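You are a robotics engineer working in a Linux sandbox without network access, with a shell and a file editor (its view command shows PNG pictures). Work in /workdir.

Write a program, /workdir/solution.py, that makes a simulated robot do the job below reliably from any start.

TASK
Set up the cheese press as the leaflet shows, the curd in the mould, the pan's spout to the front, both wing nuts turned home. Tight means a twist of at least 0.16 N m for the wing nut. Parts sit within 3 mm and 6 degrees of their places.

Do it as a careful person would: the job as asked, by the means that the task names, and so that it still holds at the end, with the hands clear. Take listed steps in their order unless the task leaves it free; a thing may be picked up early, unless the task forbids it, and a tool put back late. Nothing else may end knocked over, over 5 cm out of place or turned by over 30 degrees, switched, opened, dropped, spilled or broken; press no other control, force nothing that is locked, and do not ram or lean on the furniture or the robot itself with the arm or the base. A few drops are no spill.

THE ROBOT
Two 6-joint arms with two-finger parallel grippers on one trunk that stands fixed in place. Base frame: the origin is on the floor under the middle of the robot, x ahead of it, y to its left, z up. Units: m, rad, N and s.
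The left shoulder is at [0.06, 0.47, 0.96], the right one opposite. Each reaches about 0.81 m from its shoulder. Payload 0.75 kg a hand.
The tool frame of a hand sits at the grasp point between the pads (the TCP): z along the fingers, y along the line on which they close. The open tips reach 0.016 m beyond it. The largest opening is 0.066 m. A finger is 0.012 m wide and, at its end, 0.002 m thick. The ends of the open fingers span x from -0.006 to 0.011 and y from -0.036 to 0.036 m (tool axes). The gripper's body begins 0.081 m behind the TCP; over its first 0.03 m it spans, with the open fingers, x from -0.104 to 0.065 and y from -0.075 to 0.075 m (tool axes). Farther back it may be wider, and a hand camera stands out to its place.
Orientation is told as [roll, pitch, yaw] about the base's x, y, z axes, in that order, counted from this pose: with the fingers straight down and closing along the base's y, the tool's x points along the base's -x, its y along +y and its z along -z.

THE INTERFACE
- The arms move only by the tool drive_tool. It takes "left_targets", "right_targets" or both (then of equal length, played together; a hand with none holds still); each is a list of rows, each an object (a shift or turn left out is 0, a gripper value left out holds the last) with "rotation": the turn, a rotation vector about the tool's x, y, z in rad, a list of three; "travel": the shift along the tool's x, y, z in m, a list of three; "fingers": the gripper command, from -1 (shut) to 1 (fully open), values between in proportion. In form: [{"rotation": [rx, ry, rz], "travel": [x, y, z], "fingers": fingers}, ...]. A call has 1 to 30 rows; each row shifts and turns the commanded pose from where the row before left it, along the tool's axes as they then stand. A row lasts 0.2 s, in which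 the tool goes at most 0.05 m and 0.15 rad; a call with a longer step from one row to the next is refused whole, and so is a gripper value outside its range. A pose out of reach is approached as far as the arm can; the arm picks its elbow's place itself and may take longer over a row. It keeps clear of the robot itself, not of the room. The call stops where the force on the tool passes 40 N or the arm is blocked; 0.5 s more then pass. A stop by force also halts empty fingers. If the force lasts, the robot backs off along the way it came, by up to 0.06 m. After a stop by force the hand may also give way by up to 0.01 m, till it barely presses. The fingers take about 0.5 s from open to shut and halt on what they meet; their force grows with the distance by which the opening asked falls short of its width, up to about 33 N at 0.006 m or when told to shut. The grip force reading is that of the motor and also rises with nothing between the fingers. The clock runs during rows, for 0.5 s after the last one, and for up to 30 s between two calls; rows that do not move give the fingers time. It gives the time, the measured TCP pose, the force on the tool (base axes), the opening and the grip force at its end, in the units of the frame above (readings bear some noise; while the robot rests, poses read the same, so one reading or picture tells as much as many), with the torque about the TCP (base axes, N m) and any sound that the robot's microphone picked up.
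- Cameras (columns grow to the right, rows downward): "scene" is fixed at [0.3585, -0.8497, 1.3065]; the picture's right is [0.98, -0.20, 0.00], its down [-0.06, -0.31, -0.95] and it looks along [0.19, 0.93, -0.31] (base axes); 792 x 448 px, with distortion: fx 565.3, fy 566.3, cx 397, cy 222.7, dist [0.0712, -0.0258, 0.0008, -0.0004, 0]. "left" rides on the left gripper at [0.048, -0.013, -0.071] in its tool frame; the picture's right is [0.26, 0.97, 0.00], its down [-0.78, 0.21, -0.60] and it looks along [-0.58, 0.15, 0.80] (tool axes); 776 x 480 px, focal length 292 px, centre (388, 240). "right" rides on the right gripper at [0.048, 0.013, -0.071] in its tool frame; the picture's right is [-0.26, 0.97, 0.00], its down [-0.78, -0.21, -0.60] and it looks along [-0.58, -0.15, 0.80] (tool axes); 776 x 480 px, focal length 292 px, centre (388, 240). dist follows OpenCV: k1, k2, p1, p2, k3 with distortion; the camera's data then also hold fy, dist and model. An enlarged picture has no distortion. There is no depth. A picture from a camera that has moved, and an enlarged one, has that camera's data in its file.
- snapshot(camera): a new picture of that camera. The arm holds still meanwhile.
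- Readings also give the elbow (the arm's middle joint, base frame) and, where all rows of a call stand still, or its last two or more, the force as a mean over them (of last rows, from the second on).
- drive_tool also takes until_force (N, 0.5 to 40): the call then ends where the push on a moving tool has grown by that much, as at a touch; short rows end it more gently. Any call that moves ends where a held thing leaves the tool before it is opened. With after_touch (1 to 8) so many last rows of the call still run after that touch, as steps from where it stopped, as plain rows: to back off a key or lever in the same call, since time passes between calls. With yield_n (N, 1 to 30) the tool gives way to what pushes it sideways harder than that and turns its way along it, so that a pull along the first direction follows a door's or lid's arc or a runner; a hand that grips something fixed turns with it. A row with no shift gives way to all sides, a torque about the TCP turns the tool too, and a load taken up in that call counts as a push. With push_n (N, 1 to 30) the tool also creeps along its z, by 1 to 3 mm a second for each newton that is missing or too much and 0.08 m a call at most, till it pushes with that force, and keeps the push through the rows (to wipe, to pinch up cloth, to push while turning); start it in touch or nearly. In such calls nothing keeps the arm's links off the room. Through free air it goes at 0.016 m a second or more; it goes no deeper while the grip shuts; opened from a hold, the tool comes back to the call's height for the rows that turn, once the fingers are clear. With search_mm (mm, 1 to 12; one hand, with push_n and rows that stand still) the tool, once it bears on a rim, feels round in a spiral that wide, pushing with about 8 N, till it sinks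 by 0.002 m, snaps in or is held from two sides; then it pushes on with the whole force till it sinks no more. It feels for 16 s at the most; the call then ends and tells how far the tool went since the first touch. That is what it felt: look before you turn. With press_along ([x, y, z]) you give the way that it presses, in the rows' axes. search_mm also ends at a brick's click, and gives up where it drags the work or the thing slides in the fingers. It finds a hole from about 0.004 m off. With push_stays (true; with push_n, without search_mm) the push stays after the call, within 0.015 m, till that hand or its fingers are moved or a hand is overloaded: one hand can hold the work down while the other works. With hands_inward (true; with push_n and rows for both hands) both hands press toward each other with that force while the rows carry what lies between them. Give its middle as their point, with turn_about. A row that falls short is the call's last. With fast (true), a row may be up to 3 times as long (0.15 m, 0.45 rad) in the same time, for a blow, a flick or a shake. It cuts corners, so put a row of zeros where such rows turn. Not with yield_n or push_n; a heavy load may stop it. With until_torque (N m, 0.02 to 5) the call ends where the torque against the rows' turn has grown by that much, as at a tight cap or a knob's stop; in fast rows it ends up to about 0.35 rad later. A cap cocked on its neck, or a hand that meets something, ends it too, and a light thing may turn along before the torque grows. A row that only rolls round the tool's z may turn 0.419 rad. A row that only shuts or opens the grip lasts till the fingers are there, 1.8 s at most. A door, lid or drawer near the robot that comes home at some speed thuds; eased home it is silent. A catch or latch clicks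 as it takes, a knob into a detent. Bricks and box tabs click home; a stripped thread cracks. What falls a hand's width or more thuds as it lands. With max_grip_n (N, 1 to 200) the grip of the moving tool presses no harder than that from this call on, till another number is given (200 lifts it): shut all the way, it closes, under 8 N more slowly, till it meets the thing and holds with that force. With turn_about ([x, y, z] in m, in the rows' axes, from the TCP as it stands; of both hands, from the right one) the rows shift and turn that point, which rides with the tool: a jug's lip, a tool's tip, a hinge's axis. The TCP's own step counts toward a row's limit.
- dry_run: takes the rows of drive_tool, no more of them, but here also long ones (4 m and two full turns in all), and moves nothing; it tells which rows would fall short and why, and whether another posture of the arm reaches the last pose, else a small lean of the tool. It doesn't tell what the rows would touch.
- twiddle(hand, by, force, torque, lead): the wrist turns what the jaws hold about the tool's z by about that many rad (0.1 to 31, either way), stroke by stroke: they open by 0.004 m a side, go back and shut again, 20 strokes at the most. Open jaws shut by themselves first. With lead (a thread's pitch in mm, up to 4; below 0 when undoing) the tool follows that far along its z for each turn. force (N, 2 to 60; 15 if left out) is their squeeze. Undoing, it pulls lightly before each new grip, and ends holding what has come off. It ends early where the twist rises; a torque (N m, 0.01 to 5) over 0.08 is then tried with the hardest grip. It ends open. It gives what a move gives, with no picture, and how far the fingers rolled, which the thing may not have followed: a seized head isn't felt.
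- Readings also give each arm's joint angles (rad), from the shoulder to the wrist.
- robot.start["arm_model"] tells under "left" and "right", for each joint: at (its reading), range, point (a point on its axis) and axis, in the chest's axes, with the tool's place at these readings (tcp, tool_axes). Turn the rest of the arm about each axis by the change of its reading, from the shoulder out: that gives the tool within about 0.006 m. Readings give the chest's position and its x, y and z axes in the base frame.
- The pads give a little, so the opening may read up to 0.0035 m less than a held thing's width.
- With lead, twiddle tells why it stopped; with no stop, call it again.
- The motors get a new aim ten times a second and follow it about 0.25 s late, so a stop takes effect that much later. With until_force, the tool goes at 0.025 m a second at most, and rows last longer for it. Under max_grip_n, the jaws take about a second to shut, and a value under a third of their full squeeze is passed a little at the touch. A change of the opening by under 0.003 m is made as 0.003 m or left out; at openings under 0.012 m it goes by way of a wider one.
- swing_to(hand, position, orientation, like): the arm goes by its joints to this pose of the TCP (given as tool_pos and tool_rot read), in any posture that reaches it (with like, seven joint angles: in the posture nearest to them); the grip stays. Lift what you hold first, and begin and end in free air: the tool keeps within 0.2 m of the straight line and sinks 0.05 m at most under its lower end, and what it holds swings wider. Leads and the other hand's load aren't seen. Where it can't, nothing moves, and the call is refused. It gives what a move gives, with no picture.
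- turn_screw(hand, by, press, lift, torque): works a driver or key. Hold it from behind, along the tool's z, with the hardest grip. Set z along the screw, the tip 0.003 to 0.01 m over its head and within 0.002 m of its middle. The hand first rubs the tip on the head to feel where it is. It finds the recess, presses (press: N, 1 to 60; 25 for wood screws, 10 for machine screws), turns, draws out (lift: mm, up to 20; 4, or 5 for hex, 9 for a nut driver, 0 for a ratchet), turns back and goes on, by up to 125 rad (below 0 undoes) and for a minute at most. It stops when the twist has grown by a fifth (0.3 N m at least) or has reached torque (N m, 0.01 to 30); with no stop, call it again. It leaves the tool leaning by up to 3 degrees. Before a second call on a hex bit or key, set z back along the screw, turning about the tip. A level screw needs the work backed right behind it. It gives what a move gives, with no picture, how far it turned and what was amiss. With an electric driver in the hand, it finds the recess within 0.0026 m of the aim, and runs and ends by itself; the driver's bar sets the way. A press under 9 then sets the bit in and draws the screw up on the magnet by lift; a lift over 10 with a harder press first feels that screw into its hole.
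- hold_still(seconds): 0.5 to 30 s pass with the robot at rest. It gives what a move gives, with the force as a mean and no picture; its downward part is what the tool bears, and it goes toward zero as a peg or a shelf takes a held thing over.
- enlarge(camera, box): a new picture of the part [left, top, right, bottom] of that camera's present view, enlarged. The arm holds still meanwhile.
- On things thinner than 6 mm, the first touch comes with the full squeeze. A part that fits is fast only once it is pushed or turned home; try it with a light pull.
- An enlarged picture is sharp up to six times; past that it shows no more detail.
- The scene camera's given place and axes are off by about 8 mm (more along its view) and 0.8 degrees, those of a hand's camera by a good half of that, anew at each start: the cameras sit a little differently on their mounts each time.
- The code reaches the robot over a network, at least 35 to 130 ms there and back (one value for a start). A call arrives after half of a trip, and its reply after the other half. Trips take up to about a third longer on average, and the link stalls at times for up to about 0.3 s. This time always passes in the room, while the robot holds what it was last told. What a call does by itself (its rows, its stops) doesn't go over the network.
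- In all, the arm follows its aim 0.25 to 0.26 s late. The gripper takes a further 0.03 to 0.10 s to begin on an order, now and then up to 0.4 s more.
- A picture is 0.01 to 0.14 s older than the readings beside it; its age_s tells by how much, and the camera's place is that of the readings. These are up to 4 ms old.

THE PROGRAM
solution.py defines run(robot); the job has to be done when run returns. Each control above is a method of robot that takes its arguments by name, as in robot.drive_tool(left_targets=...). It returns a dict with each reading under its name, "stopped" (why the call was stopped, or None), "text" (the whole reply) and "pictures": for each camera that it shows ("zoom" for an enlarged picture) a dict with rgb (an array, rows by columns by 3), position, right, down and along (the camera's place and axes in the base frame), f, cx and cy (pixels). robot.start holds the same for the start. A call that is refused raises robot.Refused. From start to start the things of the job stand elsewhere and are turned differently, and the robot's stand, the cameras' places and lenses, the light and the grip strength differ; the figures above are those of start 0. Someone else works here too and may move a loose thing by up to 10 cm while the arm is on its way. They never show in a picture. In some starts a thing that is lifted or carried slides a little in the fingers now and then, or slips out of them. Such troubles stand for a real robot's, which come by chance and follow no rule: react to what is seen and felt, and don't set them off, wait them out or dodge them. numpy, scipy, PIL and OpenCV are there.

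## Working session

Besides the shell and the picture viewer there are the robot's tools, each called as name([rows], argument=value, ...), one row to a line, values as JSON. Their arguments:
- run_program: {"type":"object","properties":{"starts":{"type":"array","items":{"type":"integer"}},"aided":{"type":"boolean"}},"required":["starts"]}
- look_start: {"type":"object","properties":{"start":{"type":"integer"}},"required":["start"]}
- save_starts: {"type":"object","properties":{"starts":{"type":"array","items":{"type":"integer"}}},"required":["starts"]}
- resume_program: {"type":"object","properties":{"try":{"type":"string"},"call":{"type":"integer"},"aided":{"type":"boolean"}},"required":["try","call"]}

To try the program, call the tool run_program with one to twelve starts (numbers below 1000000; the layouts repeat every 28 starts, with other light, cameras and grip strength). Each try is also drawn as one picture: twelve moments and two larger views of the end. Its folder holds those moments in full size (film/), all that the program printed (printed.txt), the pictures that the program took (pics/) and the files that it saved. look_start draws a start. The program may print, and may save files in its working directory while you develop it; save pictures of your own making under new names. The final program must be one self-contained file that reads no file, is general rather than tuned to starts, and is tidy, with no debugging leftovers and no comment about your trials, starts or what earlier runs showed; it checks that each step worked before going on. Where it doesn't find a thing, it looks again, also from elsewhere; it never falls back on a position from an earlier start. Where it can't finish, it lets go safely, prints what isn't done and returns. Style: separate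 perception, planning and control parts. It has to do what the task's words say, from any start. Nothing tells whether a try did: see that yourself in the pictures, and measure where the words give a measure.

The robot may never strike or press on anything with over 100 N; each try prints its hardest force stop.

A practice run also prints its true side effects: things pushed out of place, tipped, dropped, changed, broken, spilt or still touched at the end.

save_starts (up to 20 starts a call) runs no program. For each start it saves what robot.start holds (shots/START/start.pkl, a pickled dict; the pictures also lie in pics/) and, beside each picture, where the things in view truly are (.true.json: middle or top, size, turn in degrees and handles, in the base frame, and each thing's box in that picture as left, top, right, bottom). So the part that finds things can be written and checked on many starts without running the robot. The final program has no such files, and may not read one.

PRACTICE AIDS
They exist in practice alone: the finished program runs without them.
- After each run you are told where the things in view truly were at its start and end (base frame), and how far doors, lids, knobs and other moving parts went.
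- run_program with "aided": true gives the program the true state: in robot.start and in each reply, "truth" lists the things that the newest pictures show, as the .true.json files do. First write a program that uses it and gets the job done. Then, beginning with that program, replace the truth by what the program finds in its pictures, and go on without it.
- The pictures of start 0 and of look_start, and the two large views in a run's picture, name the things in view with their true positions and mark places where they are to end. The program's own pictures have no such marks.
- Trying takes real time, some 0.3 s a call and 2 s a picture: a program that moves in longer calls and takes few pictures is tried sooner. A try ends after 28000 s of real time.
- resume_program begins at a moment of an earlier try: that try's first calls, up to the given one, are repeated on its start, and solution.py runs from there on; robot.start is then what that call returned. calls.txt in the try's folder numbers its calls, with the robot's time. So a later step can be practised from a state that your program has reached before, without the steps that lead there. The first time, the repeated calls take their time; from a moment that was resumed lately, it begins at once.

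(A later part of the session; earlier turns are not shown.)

```bash
cd /workdir && cat src/e_search.py src/f_world.py
```

```text
# ---- Finding things: colours say where to look, edges say what is there -----------------

# The mean and the spread of a material's log brightness, warmth and purple tint.
MATERIALS = {"dark": [(4.0, -0.03, -0.01), (0.35, 0.08, 0.03)], "board": [(4.35, 0.34, 0.07), (0.3, 0.1, 0.035)],
             "wood": [(4.95, 0.25, -0.06), (0.3, 0.06, 0.03)], "brass": [(4.4, 0.52, -0.23), (0.5, 0.13, 0.08)],
             "curd": [(5.2, 0.1, -0.07), (0.25, 0.045, 0.025)], "green": [(4.8, -0.07, -0.45), (0.3, 0.07, 0.1)],
             "blue": [(4.7, -0.45, -0.03), (0.3, 0.09, 0.04)], "pale": [(4.95, 0.01, 0.0), (0.4, 0.06, 0.025)]}


def material_odds(rgb):
    """How likely each pixel shows each material (0 to 255); the picture's greys set its white balance."""
    tone = np.log(cv2.GaussianBlur(np.float32(rgb), (0, 0), 1.3) + 8) @ np.float32([[0, 0.5, 0.5], [1, 0, -1], [0, -0.5, 0.5]])
    for _ in range(2):
        tone[..., 1:] -= np.median(tone[norm(tone[..., 1:], axis=-1) < 0.2][::20, 1:], axis=0)
    odds = np.array([(1 + np.square((tone - mean) / spread) @ np.float32([1 / 8] * 3)) ** -6
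                     for mean, spread in np.float32([*MATERIALS.values()])])
    odds = dict(zip(MATERIALS, odds / (odds.sum(0) + 1e-5)))
    grey = np.float32(rgb[..., 1])
    glitter = cv2.GaussianBlur(abs(grey - cv2.GaussianBlur(grey, (0, 0), 2)), (0, 0), 2)
    odds["coil"] = (odds["pale"] + odds["dark"]) * glitter ** 2 / (glitter ** 2 + 16 ** 2)
    return {material: np.uint8(255 * share) for material, share in odds.items()}


def best_views(shots, point, count):
    """The shots that show a point largest and most from above."""
    shown = [shot for shot in shots if shot.shows(point[None])[0]]
    return sorted(shown, key=lambda shot: -shot.focal * (shot.eye - point)[2] / norm(shot.eye - point) ** 2)[:count]


def stencil(shape, orientation, cell):
    """Weighs a shape's outline from above against a band round it."""
    half = math.ceil(shape.radius / cell) + 6
    spots = (np.indices((2 * half + 1,) * 2).reshape(2, -1).T - half) * cell
    rays = np.insert(spots, 2, -50, axis=1) @ orientation[:3, :3]
    inside = np.float32(np.isfinite(shape.entry(shape.centre + 50 * orientation[2, :3], rays))).reshape(2 * half + 1, -1)
    band = cv2.dilate(inside, np.ones((11, 11))) - cv2.dilate(inside, np.ones((3, 3)))
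    return inside / inside.sum() - band / band.sum()


class Survey:
    """What a number of shots agree to show of the workplace."""
    CELL, LOW = 2 * MM, 16 * MM

    def __init__(self, shots, height):
        self.shots, self.height, self.chart = shots, height, Chart(*WORKPLACE, self.CELL)
        self.odds = [material_odds(shot.rgb) for shot in shots]
        self.levels = {}

    def share(self, material, level=LOW):
        """The share of a material in the views of each spot on a level above the counter."""
        if level not in self.levels:
            votes, total = 0, 0.02
            for shot, odds in zip(self.shots, self.odds):
                pixels, steepness = self.chart.lookup(shot, self.height + level)
                weight = (steepness > 0.4) * steepness ** 4
                votes += weight * np.array([cv2.remap(layer, pixels, None, cv2.INTER_LINEAR) for layer in odds.values()])
                total += weight
            self.levels[level] = dict(zip(self.odds[0], votes / total / 255))
        return self.levels[level][material]

    def ring_likeness(self):
        """How much each spot of the bare counter looks like a smooth ring round a hole: a washer is as dark as the counter."""
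        radii = np.hypot(*np.indices((17, 17)) - 8) * self.CELL / MM
        ring = np.float32(np.interp(radii, [3.5, 5.5, 13, 15], [0, 1, 1, 0.5]))
        votes, total = 0, 0.1
        for shot in self.shots:
            pixels, steepness = self.chart.lookup(shot, self.height + 5 * MM)
            tone = np.log(cv2.remap(cv2.GaussianBlur(np.float32(shot.rgb).mean(2), (0, 0), 1), pixels, None, cv2.INTER_LINEAR) + 8)
            match = cv2.matchTemplate(tone, ring, cv2.TM_CCOEFF_NORMED, mask=np.float32(radii < 15.5))
            weight = (steepness > 0.4) * steepness ** 4
            votes, total = votes + weight * np.pad(np.nan_to_num(match).clip(-1, 1), 8), total + weight
        return np.float32(votes / total)

    def guesses(self, kind):
        """Likely poses of a thing by its colour and outline, with their scores."""
        coarse = math.ceil(kind.shape.radius / 0.045)
        for rest in kind.rests:
            stature = np.ptp(carry(rest, kind.shape.corners)[:, 2])
            share = self.share(kind.material)
            if 0.036 < stature < 0.1:
                share = np.minimum(share, self.share(kind.material, round(stature, 2)))
            share = cv2.blur(share, (coarse, coarse))[::coarse, ::coarse]
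            pattern = stencil(kind.shape, rest, coarse * self.CELL)
            period = 2 * math.pi if rest is ON_ITS_SIDE else kind.period
            yaws = np.arange(0, period + 1e-6, min(0.3, 0.012 / kind.shape.radius))
            scores = np.array([cv2.filter2D(share, -1, cv2.warpAffine(
                pattern, cv2.getRotationMatrix2D((len(pattern) // 2,) * 2, yaw / DEG, 1), pattern.shape)) for yaw in yaws])
            best = np.maximum(scores.max(0), 2 * self.ring_likeness - 0.7) if kind is WASHER else scores.max(0)
            for row, column in np.argwhere((best == cv2.dilate(best, np.ones((11, 11)))) & (best > 0.08)):
                pose = turn(Z, yaws[scores[:, row, column].argmax()]) @ rest @ shift(-kind.shape.centre)
                foot = self.height - carry(pose, kind.shape.corners)[:, 2].min()
                yield best[row, column], shift([*self.chart.spots[row * coarse, column * coarse], foot]) @ pose


# ---- What is known of the workplace ------------------------------------------------------

@dataclass(eq=False)
class Thing:
    kind: Kind
    pose: np.ndarray

    @property
    def body(self):
        return self.kind.shape, self.pose

    @property
    def centre(self):
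        return carry(self.pose, self.kind.shape.centre)

    @property
    def corners(self):
        return carry(self.pose, self.kind.shape.corners)

    def distance(self, points):
        return self.kind.shape.distance(carry(invert(self.pose), points))


@dataclass
class Load:
    """A held thing: its pose in the tool frame and its width there; its pose when it last slid, and how well it was seen."""
    thing: Thing
    pose: np.ndarray
    width: float
    anchor: np.ndarray = None
    support: float = 0.5


class World:
    """The counter, the things on it and the backdrop: the leaflet and whatever else stands behind the work."""
    BACKDROP_SLOPE = 0.4

    def __init__(self, height):
        self.height, self.things, self.fixtures = height, [], []
        self.seated = {}
        self.front, self.side = None, None
        self.chart, self.backdrop = None, None

    def all(self, kind):
        return [thing for thing in self.things if thing.kind is kind]

    @property
    def base(self):
        return self.all(BASE)[0]

    @property
    def press(self):
        return [self.base, *self.seated.values()]

    @property
    def stack(self):
        """The parts of the press that stay put: the bar rocks on the pusher, with all that it carries."""
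        return [self.base, *[part for step, part in self.seated.items() if not step.on_rod]]

    def part(self, kind):
        return next(part for part in self.press if part.kind is kind)

    def move_press(self, pose):
        """Takes the parts that are seated along with the base."""
        for part in self.seated.values():
            part.pose = levelled(pose) @ invert(self.base.pose) @ part.pose
        self.base.pose = levelled(pose)

    def with_pose(self, thing, pose):
        """A copy in which one thing stands elsewhere."""
        world = copy.copy(self)
        world.things = [Thing(other.kind, pose) if other is thing else other for other in self.things]
        return world

    def without(self, thing):
        world = copy.copy(self)
        world.things = [other for other in self.things if other is not thing]
        return world

    def bodies(self, without=()):
        return [thing.body for thing in self.things if thing not in without] + self.fixtures

    def hiding(self, shots, things):
        """The bodies that may hide some things in pictures; a camera's own load is among the shot's blockers."""
        return self.bodies([*things, *self.all(BOARD), *[shot.arm.load.thing for shot in shots if shot.arm.load]])

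    def ground(self, points):
        """The height of the counter, board, rest or plinth under points."""
        points = np.atleast_2d(points)
        floors = [board.body for board in self.all(BOARD)] + [(PLINTH, base.pose) for base in self.all(BASE)]
        heights = np.full(len(points), self.height)
        for shape, pose in floors + [body for body in self.fixtures if body[0] is RESTS]:
            top = shape.corners[:, 2].max()
            probes = carry(invert(pose), points) * [1, 1, 0] + (top - MM) * Z
            heights = np.where(shape.distance(probes) < 0, np.maximum(heights, self.height + top), heights)
        return heights

    def room_behind(self, points):
        """How far points are from the backdrop."""
        if self.backdrop is None:
            return np.ones(len(points))
        sheared = points[:, :2] - np.outer(points[:, 2] - self.height, [self.BACKDROP_SLOPE, 0])
        return map_coordinates(self.backdrop, self.chart.pixel(sheared).T[::-1], order=0, mode="nearest")

    def has_room_for(self, thing):
        """Whether a thing could be there: near the boards, before the backdrop and in no other thing."""
        centre = thing.centre[None]
        for other in self.things:
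            solid, gap = (PLINTH, -5 * MM) if other.kind is BASE else (other.kind.shape.hull, 6 * MM)
            if (other.kind is not BOARD or thing.kind is BOARD) and Placed(solid, other.pose).distance(centre)[0] < gap:
                return False
        if self.backdrop is None:
            return centre[0, 0] < 0.7
        return (self.room_behind(centre)[0] > -0.05 and centre[0, 0] > self.front - 0.02
                and min(board.distance(centre)[0] for board in self.all(BOARD)) < 0.22)

    def chart_counter(self, survey):
        """Finds the counter's edges, which are a little beyond the boards, and the backdrop."""
        self.chart, dark = survey.chart, survey.share("dark", 0)
        spots = np.dstack([self.chart.spots, np.full(self.chart.spots.shape[:2], self.height + 5 * MM)])
        x, y = spots[:, 0, 0], spots[0, :, 1]
        near, self.side = np.min([board.corners[:, :2].min(0) for board in self.all(BOARD)], 0)
        beyond = (np.median(dark[:, abs(y) < 0.3], axis=1) < 0.5) & (x < near - 0.01)
        self.front = np.clip(x[beyond].max(initial=0), near - 0.045, near - 0.012)
        known = np.any([thing.distance(spots.reshape(-1, 3)) < 8 * MM for thing in self.things], 0).reshape(dark.shape)
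        behind = np.outer(x > min(board.centre[0] for board in self.all(BOARD)) + 0.135, y > self.side - 0.07)
        foreign = cv2.morphologyEx(np.uint8((dark < 0.25) & behind & ~known), cv2.MORPH_OPEN, np.ones((15, 15)))
        foreign = cv2.morphologyEx(np.maximum.accumulate(foreign, 0), cv2.MORPH_CLOSE, np.ones((1, 41)))
        self.backdrop = (distance_transform_edt(1 - foreign) - distance_transform_edt(foreign)) * self.chart.cell

    def chart_fixtures(self, survey):
        """One of the boards carries two rests and two stakes."""
        wood = survey.share("wood", 20 * MM)
        marks = np.array([solid.corners.mean(0) for solid in STAKES.solids + RESTS.solids])
        marks = np.r_[marks[:2], marks[2:] + 16 * MM * X, marks[2:] - 16 * MM * X]
        poses = [board.pose @ turn(Z, angle) for board in self.all(BOARD) for angle in (0, math.pi)]
        pose = max(poses, key=lambda pose: np.median(map_coordinates(wood, survey.chart.pixel(carry(pose, marks)).T[::-1])))
        self.fixtures = [(RESTS, pose), (STAKES, pose)]


SURE, DOUBTFUL = 0.48, 0.25


def best_heading(views, shape, pose, angles, others=()):
    """Of some turns of a round thing about its axis, the one at which the pictures show its spout, tab or wings."""
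    feature, turned = Shape(*shape.solids[1:]), pose @ turn(Z, angles)
    traces = [trace_body(views, feature, pose, pose, 4 * MM, [(shape, pose), *others], 2 * MM) for pose in turned]
    scores = np.array([matched_edges(trace, np.zeros(6), 1.2)[1].sum() / (trace.weight.sum() + 10) if trace else 0
                       for trace in traces])
    return turned[(np.roll(scores, 1) + 2 * scores + np.roll(scores, -1)).argmax()]


def measure_afresh(world, shots, kind, pose):
    """Fits a thing from a rough guess; returns it with the share of its edges that were found.

    The outline of a stout drum on its side does not tell its heading, so several are tried.
    """
    shape, centre = kind.shape, carry(pose, kind.shape.centre)
    ground = world.ground(centre)[0]
    pose = shift((ground - world.height) * Z) @ pose
    views, others = best_views(shots, np.array([*centre[:2], ground + 0.01]), 5), world.bodies(world.all(BOARD))
    propped = world.ground(carry(pose, shape.corners * 1.1)).max() > ground and kind not in (BASE, BOARD)
    tilt = 10 * DEG if propped or slant(pose) > 1 else 1 * DEG
    reach = np.clip(shape.radius / 4, 6 * MM, 12 * MM)
    spread = np.r_[reach / 2, reach / 2, 4 * MM if propped else 1 * MM, tilt, tilt, 10 * DEG]
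    headings = circle(8) / 2 if kind in (MOULD, CURD) and slant(pose) > 1 else np.zeros(1)
    pose, _ = max((fit_pose(views, shape, guess, spread, [reach, reach / 2, 3 * MM], others=others)
                   for guess in shift(centre) @ turn(Z, headings) @ shift(-centre) @ pose), key=lambda fit: fit[1])
    if kind.period == 2 * math.pi:
        pose = best_heading(views, shape, pose, circle(120), others)
    pose, support = fit_pose(views, shape, pose, spread / 2, np.array([4, 2, 1.5]) * MM, others=others)
    shown, whole = (sum(len(visible_edges(view, shape, pose, hiding)[0]) for view in views) for hiding in (others, ()))
    return Thing(kind, pose), support * min(1, len(views) / 2, 1.5 * shown / max(whole, 1))


def search(world, survey, kind, near=None):
    """Things of a kind that are not yet known, with their support: first the sure ones, then the doubtful."""
    doubtful = []
    for _, pose in sorted(survey.guesses(kind), key=lambda guess: -guess[0]):
        guess = Thing(kind, pose)
        if world.has_room_for(guess) and (near is None or norm(guess.centre[:2] - near[:2]) < 0.2):
            thing, support = measure_afresh(world, survey.shots, kind, pose)
            if support > SURE and world.has_room_for(thing):
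                yield thing, support
            else:
                doubtful.append((thing, support))
            if len(doubtful) > 0.6 / kind.shape.radius:
                break
    for thing, support in sorted(doubtful, key=lambda find: -find[1])[:4]:
        if support > DOUBTFUL and world.has_room_for(thing):
            yield thing, support


# ---- Keeping track of things ---------------------------------------------------------------

SEEN, FAINT = 0.3, 0.22


def doubt(across, upward, tilt, spin):
    """How far a pose may be off, from millimetres and degrees."""
    return np.array([across * MM, across * MM, upward * MM, tilt * DEG, tilt * DEG, spin * DEG])


def narrowing(reach):
    """Search widths that halve down to a millimetre."""
    return [*reach * MM / 2.0 ** np.arange(math.ceil(math.log2(reach))), MM]


def measure_thing(world, shots, thing, spread, reach, enough=SEEN):
    """Corrects the pose of a thing from pictures; false if they do not show it there.

    The pan's heading hangs on its shiny spout alone, so it is left to best_heading. A spring's outline does not
    tell its tilt, nor in one picture its distance, and a washer that is seen edge on tells its tilt poorly.
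    """
    sight = unit(thing.centre - shots[-1].eye)
    middle = shift(carry(thing.pose, thing.kind.shape.centre * Z)) @ turn(Z, math.atan2(sight[1], sight[0]))
    spread = spread * {PAN: [1, 1, 1, 1, 1, 0], WASHER: [1, 1, 0.5, 0.15, 0.15, 0],
                       SPRING: [1, 1, 1.5, 0, 0, 1] if len(shots) > 1 else [sight[2] ** 4, 1, 0.3, 0, 0, 1]}.get(thing.kind, 1)
    pose, support = seek_pose(shots, *thing.body, spread, narrowing(reach), middle, world.hiding(shots, [thing]))
    if support > enough:
        thing.pose = pose
    return support > enough


def measure_on_guide(world, shots, thing, way):
    """Finds a thing that was let go over its seat: there, or hung up on its way down; false if it is not seen."""
    others, fits = world.hiding(shots, [thing]), []
    for lift in [*np.arange(0, way + 6 * MM, 6 * MM), *[-5 * MM] * (thing.kind in (SPRING, WASHER))]:
        pose = shift(lift * Z) @ thing.pose
        spread = doubt(2, 1.5, 5 if lift else 2, 3 * (thing.kind is not PAN))
        pose, support = fit_pose(shots, thing.kind.shape, pose, spread, narrowing(5), shift(place_of(pose)), others)
        fits.append((pose, support - 0.06 * (lift != 0)))
        if support > SURE:
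            break
    pose, support = max(fits, key=lambda fit: fit[1])
    if support > FAINT:
        thing.pose = pose
    return support > FAINT


def fit_press(world, shots, pose, spread, reach):
    """Fits the base with the parts that are stacked on it."""
    whole = Shape(*[Placed(part.kind.shape, invert(world.base.pose) @ part.pose) for part in world.stack])
    return seek_pose(shots, whole, pose, spread, narrowing(reach), None, world.hiding(shots, world.stack))


def measure_press(world, shots, spread, reach):
    """Corrects the pose of the press; false if the pictures do not show it there."""
    pose, support = fit_press(world, shots, world.base.pose, spread, reach)
    if support > SEEN:
        world.move_press(pose)
    return support > SEEN


def search_press(world, survey):
    """Finds the press after it was moved; false if it is not seen."""
    last, guesses = world.base.pose, sorted(survey.guesses(BASE), key=lambda guess: -guess[0])
    poses = [pose @ turn(Z, math.pi * (pose[:3, 0] @ last[:3, 0] < 0)) for _, pose in guesses
             if norm(place_of(pose) - place_of(last)) < 0.2]
    pose, support = max((fit_press(world, best_views(survey.shots, place_of(pose), 4), pose, doubt(6, 1, 0, 8), 14)
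                         for pose in [last, *poses[:5]]), key=lambda fit: fit[1])
    if support > SEEN:
        world.move_press(pose)
    return support > SEEN


def measure_nut(world, shot, nut):
    """Corrects the pose of a nut on its rod, first by its hub and then by its wings; false if it is not seen."""
    hub, others = Shape(NUT.shape.solids[0]), world.hiding([shot], [nut])
    pose, support = fit_pose([shot], *nut.body, doubt(1, 0.7, 0, 4), narrowing(3), others=others)
    if support < 0.6:
        guess = seek_pose([shot], hub, nut.pose, doubt(2, 1.5, 0, 0), narrowing(6), others=others)[0]
        fits = [fit_pose([shot], NUT.shape, best_heading([shot], NUT.shape, start, circle(60) / 2 - 90 * DEG),
                         doubt(1.5, 1, 0, 4), narrowing(4), others=others) for start in (nut.pose, guess)]
        pose, support = max([(pose, support), *fits], key=lambda fit: fit[1])
    if support > SEEN:
        nut.pose = pose
    return support > SEEN


def measure_load(shot, load):
    """Corrects the pose of a thing in the fingers; false if it is not seen."""
    shape = squeezed_curd(load.pose[1, :3], shot.arm.opening) if load.thing.kind is CURD else load.thing.kind.shape
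    views, pivot = [shot.seen_from(shot.tool)], shift(FINGER_TIP - 4 * MM * Z)
    scale, guess = np.repeat([MM, DEG], 3), load.pose if load.anchor is None else load.anchor
    pose, support = fit_pose(views, shape, guess, scale * [2, 1, 2, 2, 4, 2], narrowing(3), pivot)
    slid = load.anchor is None
    if support < max(SEEN, 0.9 * load.support) or shape is BAR.shape:
        other = seek_pose(views, shape, load.pose, scale * [5, 1, 5, 3, 10, 3], narrowing(10), pivot)
        if other[1] > support + 0.05:
            (pose, support), slid = other, True
    if support > FAINT:
        load.pose, load.anchor, load.support = pose, pose if slid else guess, support
    return support > FAINT


def lettering(shot, base, side):
    """How much busier the middle of a long side of the plinth is than its ends."""
    x, z = np.meshgrid(np.arange(-100, 100, 0.4), np.arange(9, 18, 0.4))
    points = carry(base.pose, np.stack([x, np.full_like(x, side * 80), z], -1) * MM)
    strip = shot.colours(shot.project(points)[0]).mean((0, 2))
    busy = abs(np.log(strip / np.convolve(strip, np.ones(15) / 15, "same")))
    return np.median(busy[abs(x[0]) < 48]) / np.median(busy[(abs(x[0]) > 60) & (abs(x[0]) < 95)])
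```

```bash
cd /workdir && cat src/h_press.py src/o_insertion.py
```

```text
# ---- The press: its steps, the strokes that turn a nut, and a place for it within reach ----

@dataclass(eq=False)
class Step:
    """A part's seat on the base, in millimetres: how high it sits, at what height it meets its guide,
    between what heights over its seat it is let go, and how far it may be set off the guide's middle."""
    kind: Kind
    guide: Kind
    x: float
    height: float
    entry: float
    drops: tuple
    play: float = 0.0

    @property
    def seat(self):
        return shift(np.array([self.x, 0, self.height]) * MM)

    @property
    def on_rod(self):
        return self.entry * MM > BAR_TOP

    def place(self, world):
        """The seat as it now stands."""
        seat = world.base.pose @ self.seat
        for step, guide in world.seated.items():
            if step.kind is self.guide:
                offset = (place_of(guide.pose) - place_of(seat)) * [1, 1, 0]
                seat = shift(offset * max(0, 1 - self.play * MM / max(norm(offset), 1e-9))) @ seat
        return seat

    def landmarks(self, world):
        """Points of the press that show where the part has to go."""
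        if self.on_rod:
            rods = [self.x * MM] if self.x else [-ROD_X, ROD_X]
            return carry(world.base.pose, [(x, 0, ROD_TOP - down) for x in rods for down in (0, 0.01, 0.022)])
        if self.guide is BASE:
            return carry(world.base.pose, [solid.at for solid in (*RODS, *PEGS)])
        ring = along_ring(self.kind.shape.high[0] * 1.15, (self.entry - self.height) * MM * Z, 1)[0]
        return carry(self.place(world), ring)

    def goals(self, seat):
        """Where the part may be let go. The grid may also wait there, turned wrongly, for another grip."""
        yaws = circle(24)[:12] if self.kind is NUT else circle(24) if self.kind is GRID else [0]
        spots = [(drop, yaw, self.kind is NUT or yaw == 0) for drop in range(self.drops[0], self.drops[1] + 1, 5) for yaw in yaws]
        return [Spot(shift(drop * MM * Z) @ seat @ turn(Z, yaw), (self.entry + 16 - self.height - drop) * MM,
                     drop / 15 + 3 * (not final), final) for drop, yaw, final in spots if final or not drop]


STEPS = [Step(PAN, BASE, 0, 28, 37.5, (0, 0)), Step(GRID, PAN, 0, 31.5, 46, (0, 5), 0.5),
         Step(MOULD, GRID, 0, 36.5, 46, (0, 0), 1), Step(CURD, MOULD, 0, 36.5, 111.5, (38, 48), 1),
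         Step(FOLLOWER, MOULD, 0, 91.5, 111.5, (0, 5)), Step(PUSHER, FOLLOWER, 0, 101.5, 119.5, (0, 5)),
         Step(BAR, BASE, 0, 151.5, 235, (0, 30)),
         *[Step(kind, BASE, x, height, 235, (0, drop)) for kind, height, drop in
           ((SPRING, 171.5, 25), (WASHER, 211.5, 10), (NUT, 226, 0)) for x in (-95, 95)]]

BEARINGS = circle(36)
STROKE_LEANS = np.array([-75, -60, -45, -30, 15, 30, 45, 55, 65, 75, 85]) * DEG
STROKE_OPENING, NUT_HUB, NUT_SPAN = 62 * MM, 18 * MM, 46 * MM
HUB_HEIGHT, WING_HEIGHT, NUT_TRAVEL, PITCH = 10.5 * MM, 18.5 * MM, 9.5 * MM, 1.25 * MM


def stroke_tools(point, bearing, lean):
    """Tool poses with the finger tips at a point of a nut's axis."""
    return shift(point) @ leaning(bearing, lean + 0 * bearing) @ shift(4 * MM * Z - FINGER_TIP)


@dataclass
class Strokes:
    """The arm that turns a nut and its lean; the bearing round which its strokes begin and that at which they end."""
    arm: "Arm"
    lean: float
    middle: float
    last: float

    def grip(self, pose):
        """The point, the bearing and the width at which the nut is gripped next."""
        first = self.middle + wrap(heading(pose) - self.middle, math.pi / 2)
        if abs(wrap(first - heading(pose), math.pi)) < 45 * DEG:
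            return place_of(pose) + HUB_HEIGHT * Z, first, NUT_HUB
        return place_of(pose) + WING_HEIGHT * Z, first, NUT_SPAN


def stroke_strains(arm, seats, room=None, span=11):
    """The strain of strokes over a span of bearings, for each lean and each bearing at which they may end."""
    def postures_at(height):
        points = place_of(seats)[..., None, None, :] + height * Z
        return arm.posture(stroke_tools(points, BEARINGS, STROKE_LEANS[:, None]))

    postures = postures_at(WING_HEIGHT)
    costs = strain(postures)
    if room and np.isfinite(costs).any():
        lowest = postures_at(HUB_HEIGHT - NUT_TRAVEL)[np.isfinite(costs)]
        costs[np.isfinite(costs)] += ramp(room.crowding(arm, lowest, hand_probe(STROKE_OPENING)), 0.4, 0.9)
    window = (np.arange(len(BEARINGS))[:, None] + np.arange(span + 1)) % len(BEARINGS)
    jumps = abs(np.roll(postures, -1, -2) - postures).max(-1)[..., window[:, :-1]].max(-1)
    return np.where(jumps < 0.8, (costs[..., window].max(-1) + costs[..., window].mean(-1)) / 2, np.inf)


def plan_strokes(room, arms, seat, wings=None):
    """Long strokes that run a nut down, or, given the heading of its wings, short ones that begin at their tips."""
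    span, middle = (11, 60 * DEG) if wings is None else (3, 25 * DEG)
    costs = np.array([stroke_strains(arm, seat, room, span) for arm in arms])
    if wings is not None:
        costs[..., abs(wrap(wings + math.pi / 2 - BEARINGS - middle, math.pi)) > 5.1 * DEG] = np.inf
    if np.isinf(costs).all():
        raise NoWay("no arm can turn the nut")
    arm, lean, bearing = np.unravel_index(costs.argmin(), costs.shape)
    return Strokes(arms[arm], STROKE_LEANS[lean], BEARINGS[bearing] + middle, BEARINGS[bearing])


def step_costs(world, arms, step, thing, poses):
    """How hard a step is with the base at each of some poses."""
    model = World(0.0)
    model.things = [Thing(BASE, HOME)] + [Thing(done.kind, done.seat) for done in STEPS[:STEPS.index(step)]]
    room, kind = Room(model, []), step.kind
    goal = max(step.goals(step.seat), key=lambda goal: place_of(goal.pose)[2])
    grips = [grip for grip in grips_for(kind) if grip.tool[2, 2] < -0.45]
    variants = (circle_of(kind) @ np.array([grip.tool for grip in grips])[:, None]).reshape(-1, 4, 4)
    family = np.arange(len(variants)) // len(circle_of(kind))
    chosen = np.random.default_rng(0).permutation(len(variants))[:150 if kind is not GRID else None]
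    probe = hand_probe(grips[0].opening)
    chosen = chosen[[(room.distance(carry(goal.pose @ variant, probe.points)) > probe.margins(probe.points)).all()
                     for variant in variants[chosen]]]
    costs = []
    for arm in arms:
        taking = np.array([visit_strain(arm, Spot(thing.pose), thing.pose @ symmetries(kind) @ grip.tool, world.height).min()
                           for grip in grips])
        taking = np.minimum(taking, LEG_COST * (2 if kind is BAR else 1)) + [grip.cost for grip in grips]
        tools = poses[:, None] @ goal.pose @ variants[chosen]
        costs.append((visit_strain(arm, goal, tools, world.height) + taking[family[chosen]]).min(1))
    return np.min(costs, 0)


def circle_of(kind):
    return turn(Z, circle(12)) if kind is NUT or not kind.period else symmetries(kind)[:round(2 * math.pi / kind.period)]


def base_gap(world, poses, things):
    """How far the plinth stays from the counter's edge, the backdrop and some things."""
    rim = carry(poses, PLINTH_RIM)
    flat = rim.reshape(-1, 3)
    things = [thing for thing in things if norm(thing.centre - place_of(world.base.pose)) < thing.kind.shape.radius + 0.3]
    gaps = [flat[:, 0] - world.front + 0.022, world.room_behind(flat)] + [thing.distance(flat) for thing in things]
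    return np.min(gaps, 0).reshape(rim.shape[:-1]).min(-1)


def misplacement(poses, goal):
    """How far poses of the base are from a goal; turns count much, as they are best made while there is room."""
    ends = np.outer([-0.16, 0.16], X)
    return np.sqrt(np.square(carry(poses, ends) - carry(goal, ends)).sum(-1).mean(-1))


def plan_workplace(world, arms):
    """The pose of the base between the boards at which the steps are easiest, counting the way there."""
    base = world.base
    dx, dy, yaw = combinations(np.arange(-12, 2) * 0.02, np.arange(-5, 6) * 0.02, np.arange(-6, 7) * 15 * DEG)
    poses = shift(place_of(base.pose) + np.stack([dx, dy, 0 * dx], 1)) @ turn(Z, heading(base.pose) + yaw)
    stay = (dx == 0) & (dy == 0) & (yaw == 0)
    poses = poses[stay | (base_gap(world, poses, world.all(BOARD)) > 0.022)]
    way = misplacement(poses, base.pose)
    costs = 2 * (way > 0.005) + 25 * way
    for step in STEPS[-2:]:
        costs += 3 * np.min([stroke_strains(arm, poses @ step.seat).min((1, 2)) for arm in arms], 0).clip(0, 20)
    best = np.argsort(costs)[:300]
    poses, costs = poses[best], costs[best]
    for step in STEPS:
        costs += step_costs(world, arms, step, world.all(step.kind)[-(step.x > 0)], poses).clip(0, 60)
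    return poses[costs.argmin()]


def swept_by_base(start, goal):
    """Room that the plinth may need on its way."""
    return [(PLINTH_ROOM, start @ nudge(share * difference(start, goal))) for share in np.linspace(0, 1, 6)]


DRAG_INERTIA = 0.12 ** 2 + ROD_X ** 2
DRAG_LAG, ROD_OPENING = 6 * MM, 36 * MM


@functools.cache
def rod_grips(rod):
    """Tool poses at the foot of a rod that the hand gets to without touching the base."""
    tools = np.array([grip.tool for z in (55, 70) for grip in pinches(0, 0, z, 7.6, 6, leans=LEANS[abs(LEANS) < 1.4])])
    tools = (shift(rod * X) @ turn(Z, circle(24))[:, None] @ tools).reshape(-1, 4, 4)
    probe, ways = hand_probe(ROD_OPENING), visit_tools(Spot(HOME, 0), tools, 2)[:, :3]
    model = World(0.0)
    model.things = [Thing(BASE, HOME)]
    room = Room(model, [])
    return tools[[(0.7 * room.distance(carry(way, probe.points)) > probe.margins(probe.points)).all() for way in ways]]


def dragged(pose, rod, travels):
    """The poses through which the base slides when it is pulled by a rod."""
    poses = [np.tile(pose, (len(travels), 1, 1))]
    for _ in range(8):
        point, step = carry(poses[-1], rod * X), travels / 8
        spin = np.cross(point - place_of(poses[-1]), step)[:, 2] / DRAG_INERTIA
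        poses.append(shift(point + step) @ turn(Z, spin) @ shift(-point) @ poses[-1])
    return np.stack(poses, 1)


@dataclass
class Pull:
    """An arm's grip on a rod, given in the frame of the base, and the way that it pulls."""
    arm: "Arm"
    rod: float
    grip: np.ndarray
    travel: np.ndarray


def plan_pull(world, arms, goal):
    """The pull that brings the base nearest to a goal; None if none helps."""
    base, spot, probe = world.base, Spot(world.base.pose, 0), hand_probe(ROD_OPENING)
    others, before = [thing for thing in world.things if thing is not base], Room(world, arms)
    bearing, length = combinations(circle(36), [0.012, 0.02, 0.03, 0.045, 0.06, 0.08, 0.1])
    travels, options = turn(Z, bearing)[:, :3, 0] * length[:, None], []
    for rod in (-ROD_X, ROD_X):
        poses = dragged(base.pose, rod, travels)
        gaps = base_gap(world, poses, others)
        safe = (gaps >= np.minimum(gaps[:, :1], 0.006 + 0.1 * length[:, None]) - MM).all(1)
        options += [(left, rod, travel, end) for left, travel, end in
                    zip(misplacement(poses[safe, -1], goal), travels[safe], poses[safe, -1])]
    for left, rod, travel, end in sorted(options, key=lambda option: option[0])[:60]:
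        if left > misplacement(base.pose, goal) - 0.003:
            break
        tools = shift([0 * travel, travel])[:, None] @ base.pose @ rod_grips(rod)
        costs = np.array([visit_strain(arm, spot, tools, world.height).max(0) for arm in arms]) + 30 * rod_grips(rod)[:, 2, 3]
        after = Room(world.with_pose(base, end), arms)
        for rank in np.argsort(costs, None)[:min(15, np.isfinite(costs).sum())]:
            side, index = np.unravel_index(rank, costs.shape)
            first, last = postures = arms[side].posture(visit_tools(spot, tools[:, index], 2)[:, :3])
            if (np.isfinite(strain_along(postures[:, 2])) and before.crowding(arms[side], first, probe).max() < 0.8
                    and after.crowding(arms[side], last, probe).max() < 0.8):
                return Pull(arms[side], rod, rod_grips(rod)[index], travel)
    return None


class Insertion:
    """Lines a held part up with its guide, lowers it and lets it go. Heights count from the part's seat."""

    def __init__(self, worker, step, visit):
        self.worker, self.world, self.step, self.visit = worker, worker.world, step, visit
        self.arm, self.load, self.part = visit.arm, visit.arm.load, visit.arm.load.thing
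        spot = invert(step.place(self.world)) @ visit.spot.pose
        self.release, self.entry = place_of(spot)[2], (step.entry - step.height) * MM
        self.above = self.entry + 16 * MM
        self.on_seat = shift(-self.release * Z) @ spot @ visit.grip.tool @ self.load.pose
        self.planned, self.sightings = self.load.pose, []

    def wanted(self, height):
        return self.step.place(self.world) @ shift(height * Z) @ self.on_seat

    def tool_at(self, height):
        return self.wanted(height) @ invert(self.load.pose)

    def off_by(self, height):
        return self.part.corners - carry(self.wanted(height), self.part.kind.shape.corners)

    def has_slid(self):
        """Whether the part is held so differently that the hand's place has to be planned anew."""
        change = difference(invert(self.planned), invert(self.load.pose))
        return norm(change[:3]) > 5 * MM or norm(change[3:]) > 8 * DEG

    def look(self, points):
        """Measures the held part; returns a picture of some points, in which the part hides what lies behind it."""
        self.part.pose = self.arm.tool @ self.load.pose
        shot = self.arm.close_up(np.r_[self.part.corners, points])
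        self.worker.check_load(self.arm, shot)
        return shot.behind(self.part.body)

    def approach(self):
        """Measures the press from two places, as one picture tells distances poorly, and takes the part over its guide."""
        world, worker, arm = self.world, self.worker, self.arm
        scene, pitches, self.sightings = self.step.landmarks(world), [0], []
        if self.step.on_rod:
            scene = np.r_[scene, *[part.corners[::1 + len(part.corners) // 6] for part in world.stack]]
            pitches = np.array([-40, -20, 0, 20]) * DEG
        for posture in plan_sightings(worker.room(arm), arm, self.tool_at(self.above), scene, pitches):
            worker.travel(arm, posture)
            self.sightings.append(self.look(scene))
        if not measure_press(world, self.sightings, doubt(1.5, 0.7, 0, 0.8), 8):
            raise Lost(world.base)
        if not self.has_slid():
            worker.travel(arm, arm.posture(self.tool_at(self.above)))

    def sight_guide(self):
        """Measures the guide, above all its place across the view from where the hand now is."""
        world, step, marks = self.world, self.step, self.step.landmarks(self.world)
        shots = [shot for shot in [*self.sightings, self.look(marks)] if shot.shows(marks).mean() > 0.3]
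        if shots and step.guide is not BASE:
            measure_thing(world, shots[-2:], world.part(step.guide), doubt(0.7, 0.5, 0, 0), 2)
        elif shots:
            measure_press(world, [*self.sightings, shots[-1]], doubt(1, 0.5, 0, 0.5), 3)

    def line_up(self, aside):
        for _ in range(3):
            self.arm.settle(shift(aside) @ self.tool_at(self.entry + (7 if self.part.kind is SPRING else 4) * MM))
            self.sight_guide()
            if norm((self.off_by(self.entry) - aside).mean(0)[:2]) < 0.8 * MM:
                break

    def is_down(self, height):
        off, kind = self.off_by(height), self.part.kind
        return ((off[:, 2].max() if kind is BAR else off[:, 2].mean()) < 4.5 * MM
                and norm(off.mean(0)[:2]) < (9 if kind is SPRING else 7) * MM)

    def is_threaded(self):
        """Whether the bar has both rods in its holes. It is then never lifted, as it could jam and take the press along."""
        return self.part.kind is BAR and self.is_down(self.entry - 8 * MM)

    def sinks(self, height, speed, aside=0 * Z):
        if self.off_by(height)[:, 2].max() > MM:
            self.arm.glide(shift(aside) @ self.tool_at(height if height > MM else -0.5 * MM), speed)
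            self.worker.check_load(self.arm)
        return self.is_down(height)

    def feels_way(self, height):
        self.arm.feel_down()
        self.worker.check_load(self.arm)
        return self.is_down(height)

    def slide_down(self):
        """Takes the threaded bar down in short steps, which keep it level."""
        for _ in range(5):
            height = max(self.off_by(0)[:, 2].mean() - 0.025, self.release)
            if not self.sinks(height, 0.03) and self.off_by(height)[:, 2].mean() > 8 * MM:
                self.feels_way(height)
            if height == self.release:
                break

    def goes_in(self, aside):
        """Lowers the part onto its guide; if it bears on a rod's end, the hand feels round for the hole.

        A part that leaves the fingers on the way counts as let go.
        """
        depth = max(self.entry - (9 if self.part.kind is BAR else 11) * MM, self.release)
        try:
            if not self.is_threaded():
                self.line_up(aside)
                if not (self.sinks(depth, 0.02, aside) or self.step.on_rod and not self.has_slid() and self.feels_way(depth)):
                    return False
            if self.part.kind is not BAR:
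                return self.sinks(self.release, 0.04)
            self.slide_down()
            return True
        except Trouble:
            self.part.pose = self.arm.tool @ self.load.pose
            return self.is_threaded() or not self.arm.grips(self.load.width)

    def draw_out(self):
        if self.part.kind is BAR:
            with contextlib.suppress(Trouble):
                self.arm.glide(self.tool_at(self.off_by(0)[:, 2].max()), 0.02)
                self.part.pose = self.arm.tool @ self.load.pose
        self.arm.glide(shift(max(0, self.above - self.off_by(0)[:, 2].min()) * Z) @ self.arm.tool, 0.04)

    def lower(self):
        """Tries the guide's middle twice, then places round it; false if the part has slid in the fingers.

        Feeling round on a rod in vain may drag the press along, so it is then measured anew.
        """
        if self.is_threaded():
            return self.goes_in(0 * Z)
        for attempt, bearing in enumerate(CHANCE.uniform(0, 2 * math.pi) + 2 * math.pi / 3 * np.arange(5)):
            if attempt == 0 or self.step.on_rod:
                self.approach()
            if self.has_slid():
                return False
            if self.goes_in((3.5 if self.step.on_rod else 1.5) * MM * turn(Z, bearing)[:3, 0] * (attempt > 1)):
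                return True
            self.draw_out()
            if self.has_slid():
                return False
            if attempt == 1 and self.part.kind is SPRING:
                break
        self.worker.set_aside(self.part)
        raise Trouble(f"the {self.part.kind.name} does not go in")

    def sits_right(self, seat):
        """The bar rocks on the pusher, so the height of what it carries is left open."""
        off, kind = difference(seat, self.part.pose), self.part.kind
        return (norm(off[:2]) < (8 if kind is CURD else 4.5) * MM and norm(off[3:5]) < (8 if self.step.on_rod else 5) * DEG
                and abs(off[2]) < (13 if kind in (SPRING, WASHER) else 4.5) * MM)

    def check_seat(self):
        """Looks at the part that was let go, and in case of doubt also from elsewhere."""
        part, seat = self.part, self.wanted(0)
        scene = np.r_[part.corners, part.corners + min(self.entry, 0.025) * Z]
        for sides in ((), (-0.6, 0.6)):
            shots = [self.worker.look_at(scene, np.array([-0.5, side, 1]), 0.16) for side in sides]
            part.pose = seat
            seen = measure_on_guide(self.world, shots or [self.arm.close_up(scene, 1.3)], part, self.entry)
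            if seen and self.sits_right(seat):
                part.pose = seat @ nudge(difference(seat, part.pose) * [1, 1, 0, 0, 0, 1])
                if self.visit.spot.final:
                    self.world.seated[self.step] = part
                return
        raise Trouble(f"the {part.kind.name} does not sit right") if seen else Lost(part)

    def run(self):
        """Seats the part, unless it has slid in the fingers."""
        if self.lower():
            self.part.pose = self.wanted(0)
            self.worker.let_go(self.arm, self.visit.grip.opening)
            self.check_seat()
```

```bash
cd /workdir && for r in runs/035_*; do echo "== $r"; grep -n '!!' $r/log.txt | cut -c1-150 | head -14; done
```

```text
== runs/035_start28
344:#388 t616 r1368    !! take Lost the washer was lost from sight
345:#388 t616 r1368   !! fit Lost the washer was lost from sight
== runs/035_start30
131:#169 t283 r681    !! take Lost the mould was lost from sight
132:#169 t283 r681   !! fit Lost the mould was lost from sight
423:#534 t854 r1792    !! take Stopped the right arm was stopped: stopped in row 5 (right hand): the held thing left the tool; the commanded pose is n
424:#534 t854 r1792   !! fit Stopped the right arm was stopped: stopped in row 5 (right hand): the held thing left the tool; the commanded pose is now
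== runs/035_start33
357:#437 t694 r1530    !! take Stopped the right arm was stopped: stopped in row 1 (right hand): the held thing left the tool; the commanded pose is n
358:#437 t694 r1530   !! fit Stopped the right arm was stopped: stopped in row 1 (right hand): the held thing left the tool; the commanded pose is now
368:#451 t718 r1566    !! take Lost the washer was lost from sight
369:#451 t718 r1566   !! fit Lost the washer was lost from sight
381:#467 t742 r1608    !! take Stopped the right arm was stopped: stopped in row 1 (right hand): the held thing left the tool; the commanded pose is n
382:#467 t742 r1608   !! fit Stopped the right arm was stopped: stopped in row 1 (right hand): the held thing left the tool; the commanded pose is now
== runs/035_start35
== runs/035_start37
328:#396 t665 r1531    !! plan_transfer NoWay no way to bring the washer to its place
329:#396 t665 r1531   !! fit NoWay no way to bring the washer to its place
435:#511 t883 r1981     !! check_seat Lost the nut was lost from sight
436:#511 t883 r1981    !! run Lost the nut was lost from sight
437:#511 t883 r1981   !! fit Lost the nut was lost from sight
456:#523 t912 r2033    !! plan_transfer NoWay no way to bring the nut to its place
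457:#523 t912 r2033   !! fit NoWay no way to bring the nut to its place
460:#523 t912 r2035    !! plan_transfer NoWay no way to bring the nut to its place
461:#523 t912 r2035   !! fit NoWay no way to bring the nut to its place
464:#523 t912 r2037    !! plan_transfer NoWay no way to bring the nut to its place
465:#523 t912 r2037   !! fit NoWay no way to bring the nut to its place
468:#523 t912 r2039    !! plan_transfer NoWay no way to bring the nut to its place
469:#523 t912 r2039   !! fit NoWay no way to bring the nut to its place
== runs/035_start41
360:#446 t724 r1595    !! take Stopped the right arm was stopped: stopped in row 4 (right hand): the held thing left the tool; the commanded pose is n
361:#446 t724 r1595   !! fit Stopped the right arm was stopped: stopped in row 4 (right hand): the held thing left the tool; the commanded pose is now
371:#463 t749 r1631    !! take Lost the washer was lost from sight
372:#463 t749 r1631   !! fit Lost the washer was lost from sight
384:#481 t775 r1676    !! take Lost the washer was lost from sight
385:#481 t775 r1676   !! fit Lost the washer was lost from sight
397:#500 t802 r1721    !! take Lost the washer was lost from sight
398:#500 t802 r1721   !! fit Lost the washer was lost from sight
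409:#516 t826 r1759    !! take Stopped the right arm was stopped: stopped in row 1 (right hand): the held thing left the tool; the commanded pose is n
410:#516 t826 r1759   !! fit Stopped the right arm was stopped: stopped in row 1 (right hand): the held thing left the tool; the commanded pose is now
== runs/035_start42
169:#228 t362 r882    !! run Lost the base was lost from sight
170:#228 t362 r882   !! fit Lost the base was lost from sight
240:#345 t532 r1220    !! run Trouble the grid does not go in
241:#345 t532 r1220   !! fit Trouble the grid does not go in
305:#429 t629 r1437    !! run Trouble the grid does not go in
306:#429 t629 r1437   !! fit Trouble the grid does not go in
367:#512 t730 r1660    !! run Trouble the grid does not go in
368:#512 t730 r1660   !! fit Trouble the grid does not go in
420:#579 t815 r1852    !! run Trouble the grid does not go in
421:#579 t815 r1852   !! fit Trouble the grid does not go in
== runs/035_start44
120:#139 t261 r634     !! slide Lost the grid was lost from sight
121:#139 t261 r634    !! align Lost the grid was lost from sight
122:#139 t261 r634   !! fit Lost the grid was lost from sight
125:#183 t340 r751   !! find_again Trouble the grid is nowhere to be seen
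128:#228 t423 r878   !! find_again Trouble the grid is nowhere to be seen
131:#271 t503 r1006   !! find_again Trouble the grid is nowhere to be seen
134:#315 t583 r1114   !! find_again Trouble the grid is nowhere to be seen
== runs/035_start47
98:#130 t265 r569    !! run Stopped the left arm was stopped: stopped in row 6 (left hand): the held thing left the tool; the commanded pose is now th
99:#130 t265 r569   !! fit Stopped the left arm was stopped: stopped in row 6 (left hand): the held thing left the tool; the commanded pose is now the
112:#174 t338 r705   !! find_again Trouble the pan is nowhere to be seen
125:#215 t433 r867   !! find_again Trouble the pan is nowhere to be seen
138:#258 t532 r1028   !! find_again Trouble the pan is nowhere to be seen
151:#299 t628 r1171   !! find_again Trouble the pan is nowhere to be seen
== runs/035_start52
212:#240 t440 r922     !! slide Lost the base was lost from sight
213:#240 t440 r922    !! centre_curd Lost the base was lost from sight
214:#240 t440 r922   !! fit Lost the base was lost from sight
282:#353 t659 r1264    !! take Lost the pusher was lost from sight
283:#353 t659 r1264   !! fit Lost the pusher was lost from sight
300:#375 t694 r1329    !! run Lost the base was lost from sight
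301:#375 t694 r1329   !! fit Lost the base was lost from sight
329:#433 t812 r1520    !! run Lost the base was lost from sight
330:#433 t812 r1520   !! fit Lost the base was lost from sight
358:#491 t930 r1725    !! run Lost the base was lost from sight
359:#491 t930 r1725   !! fit Lost the base was lost from sight
387:#547 t1046 r1934    !! run Lost the base was lost from sight
388:#547 t1046 r1934   !! fit Lost the base was lost from sight
416:#602 t1160 r2135    !! run Lost the base was lost from sight
```

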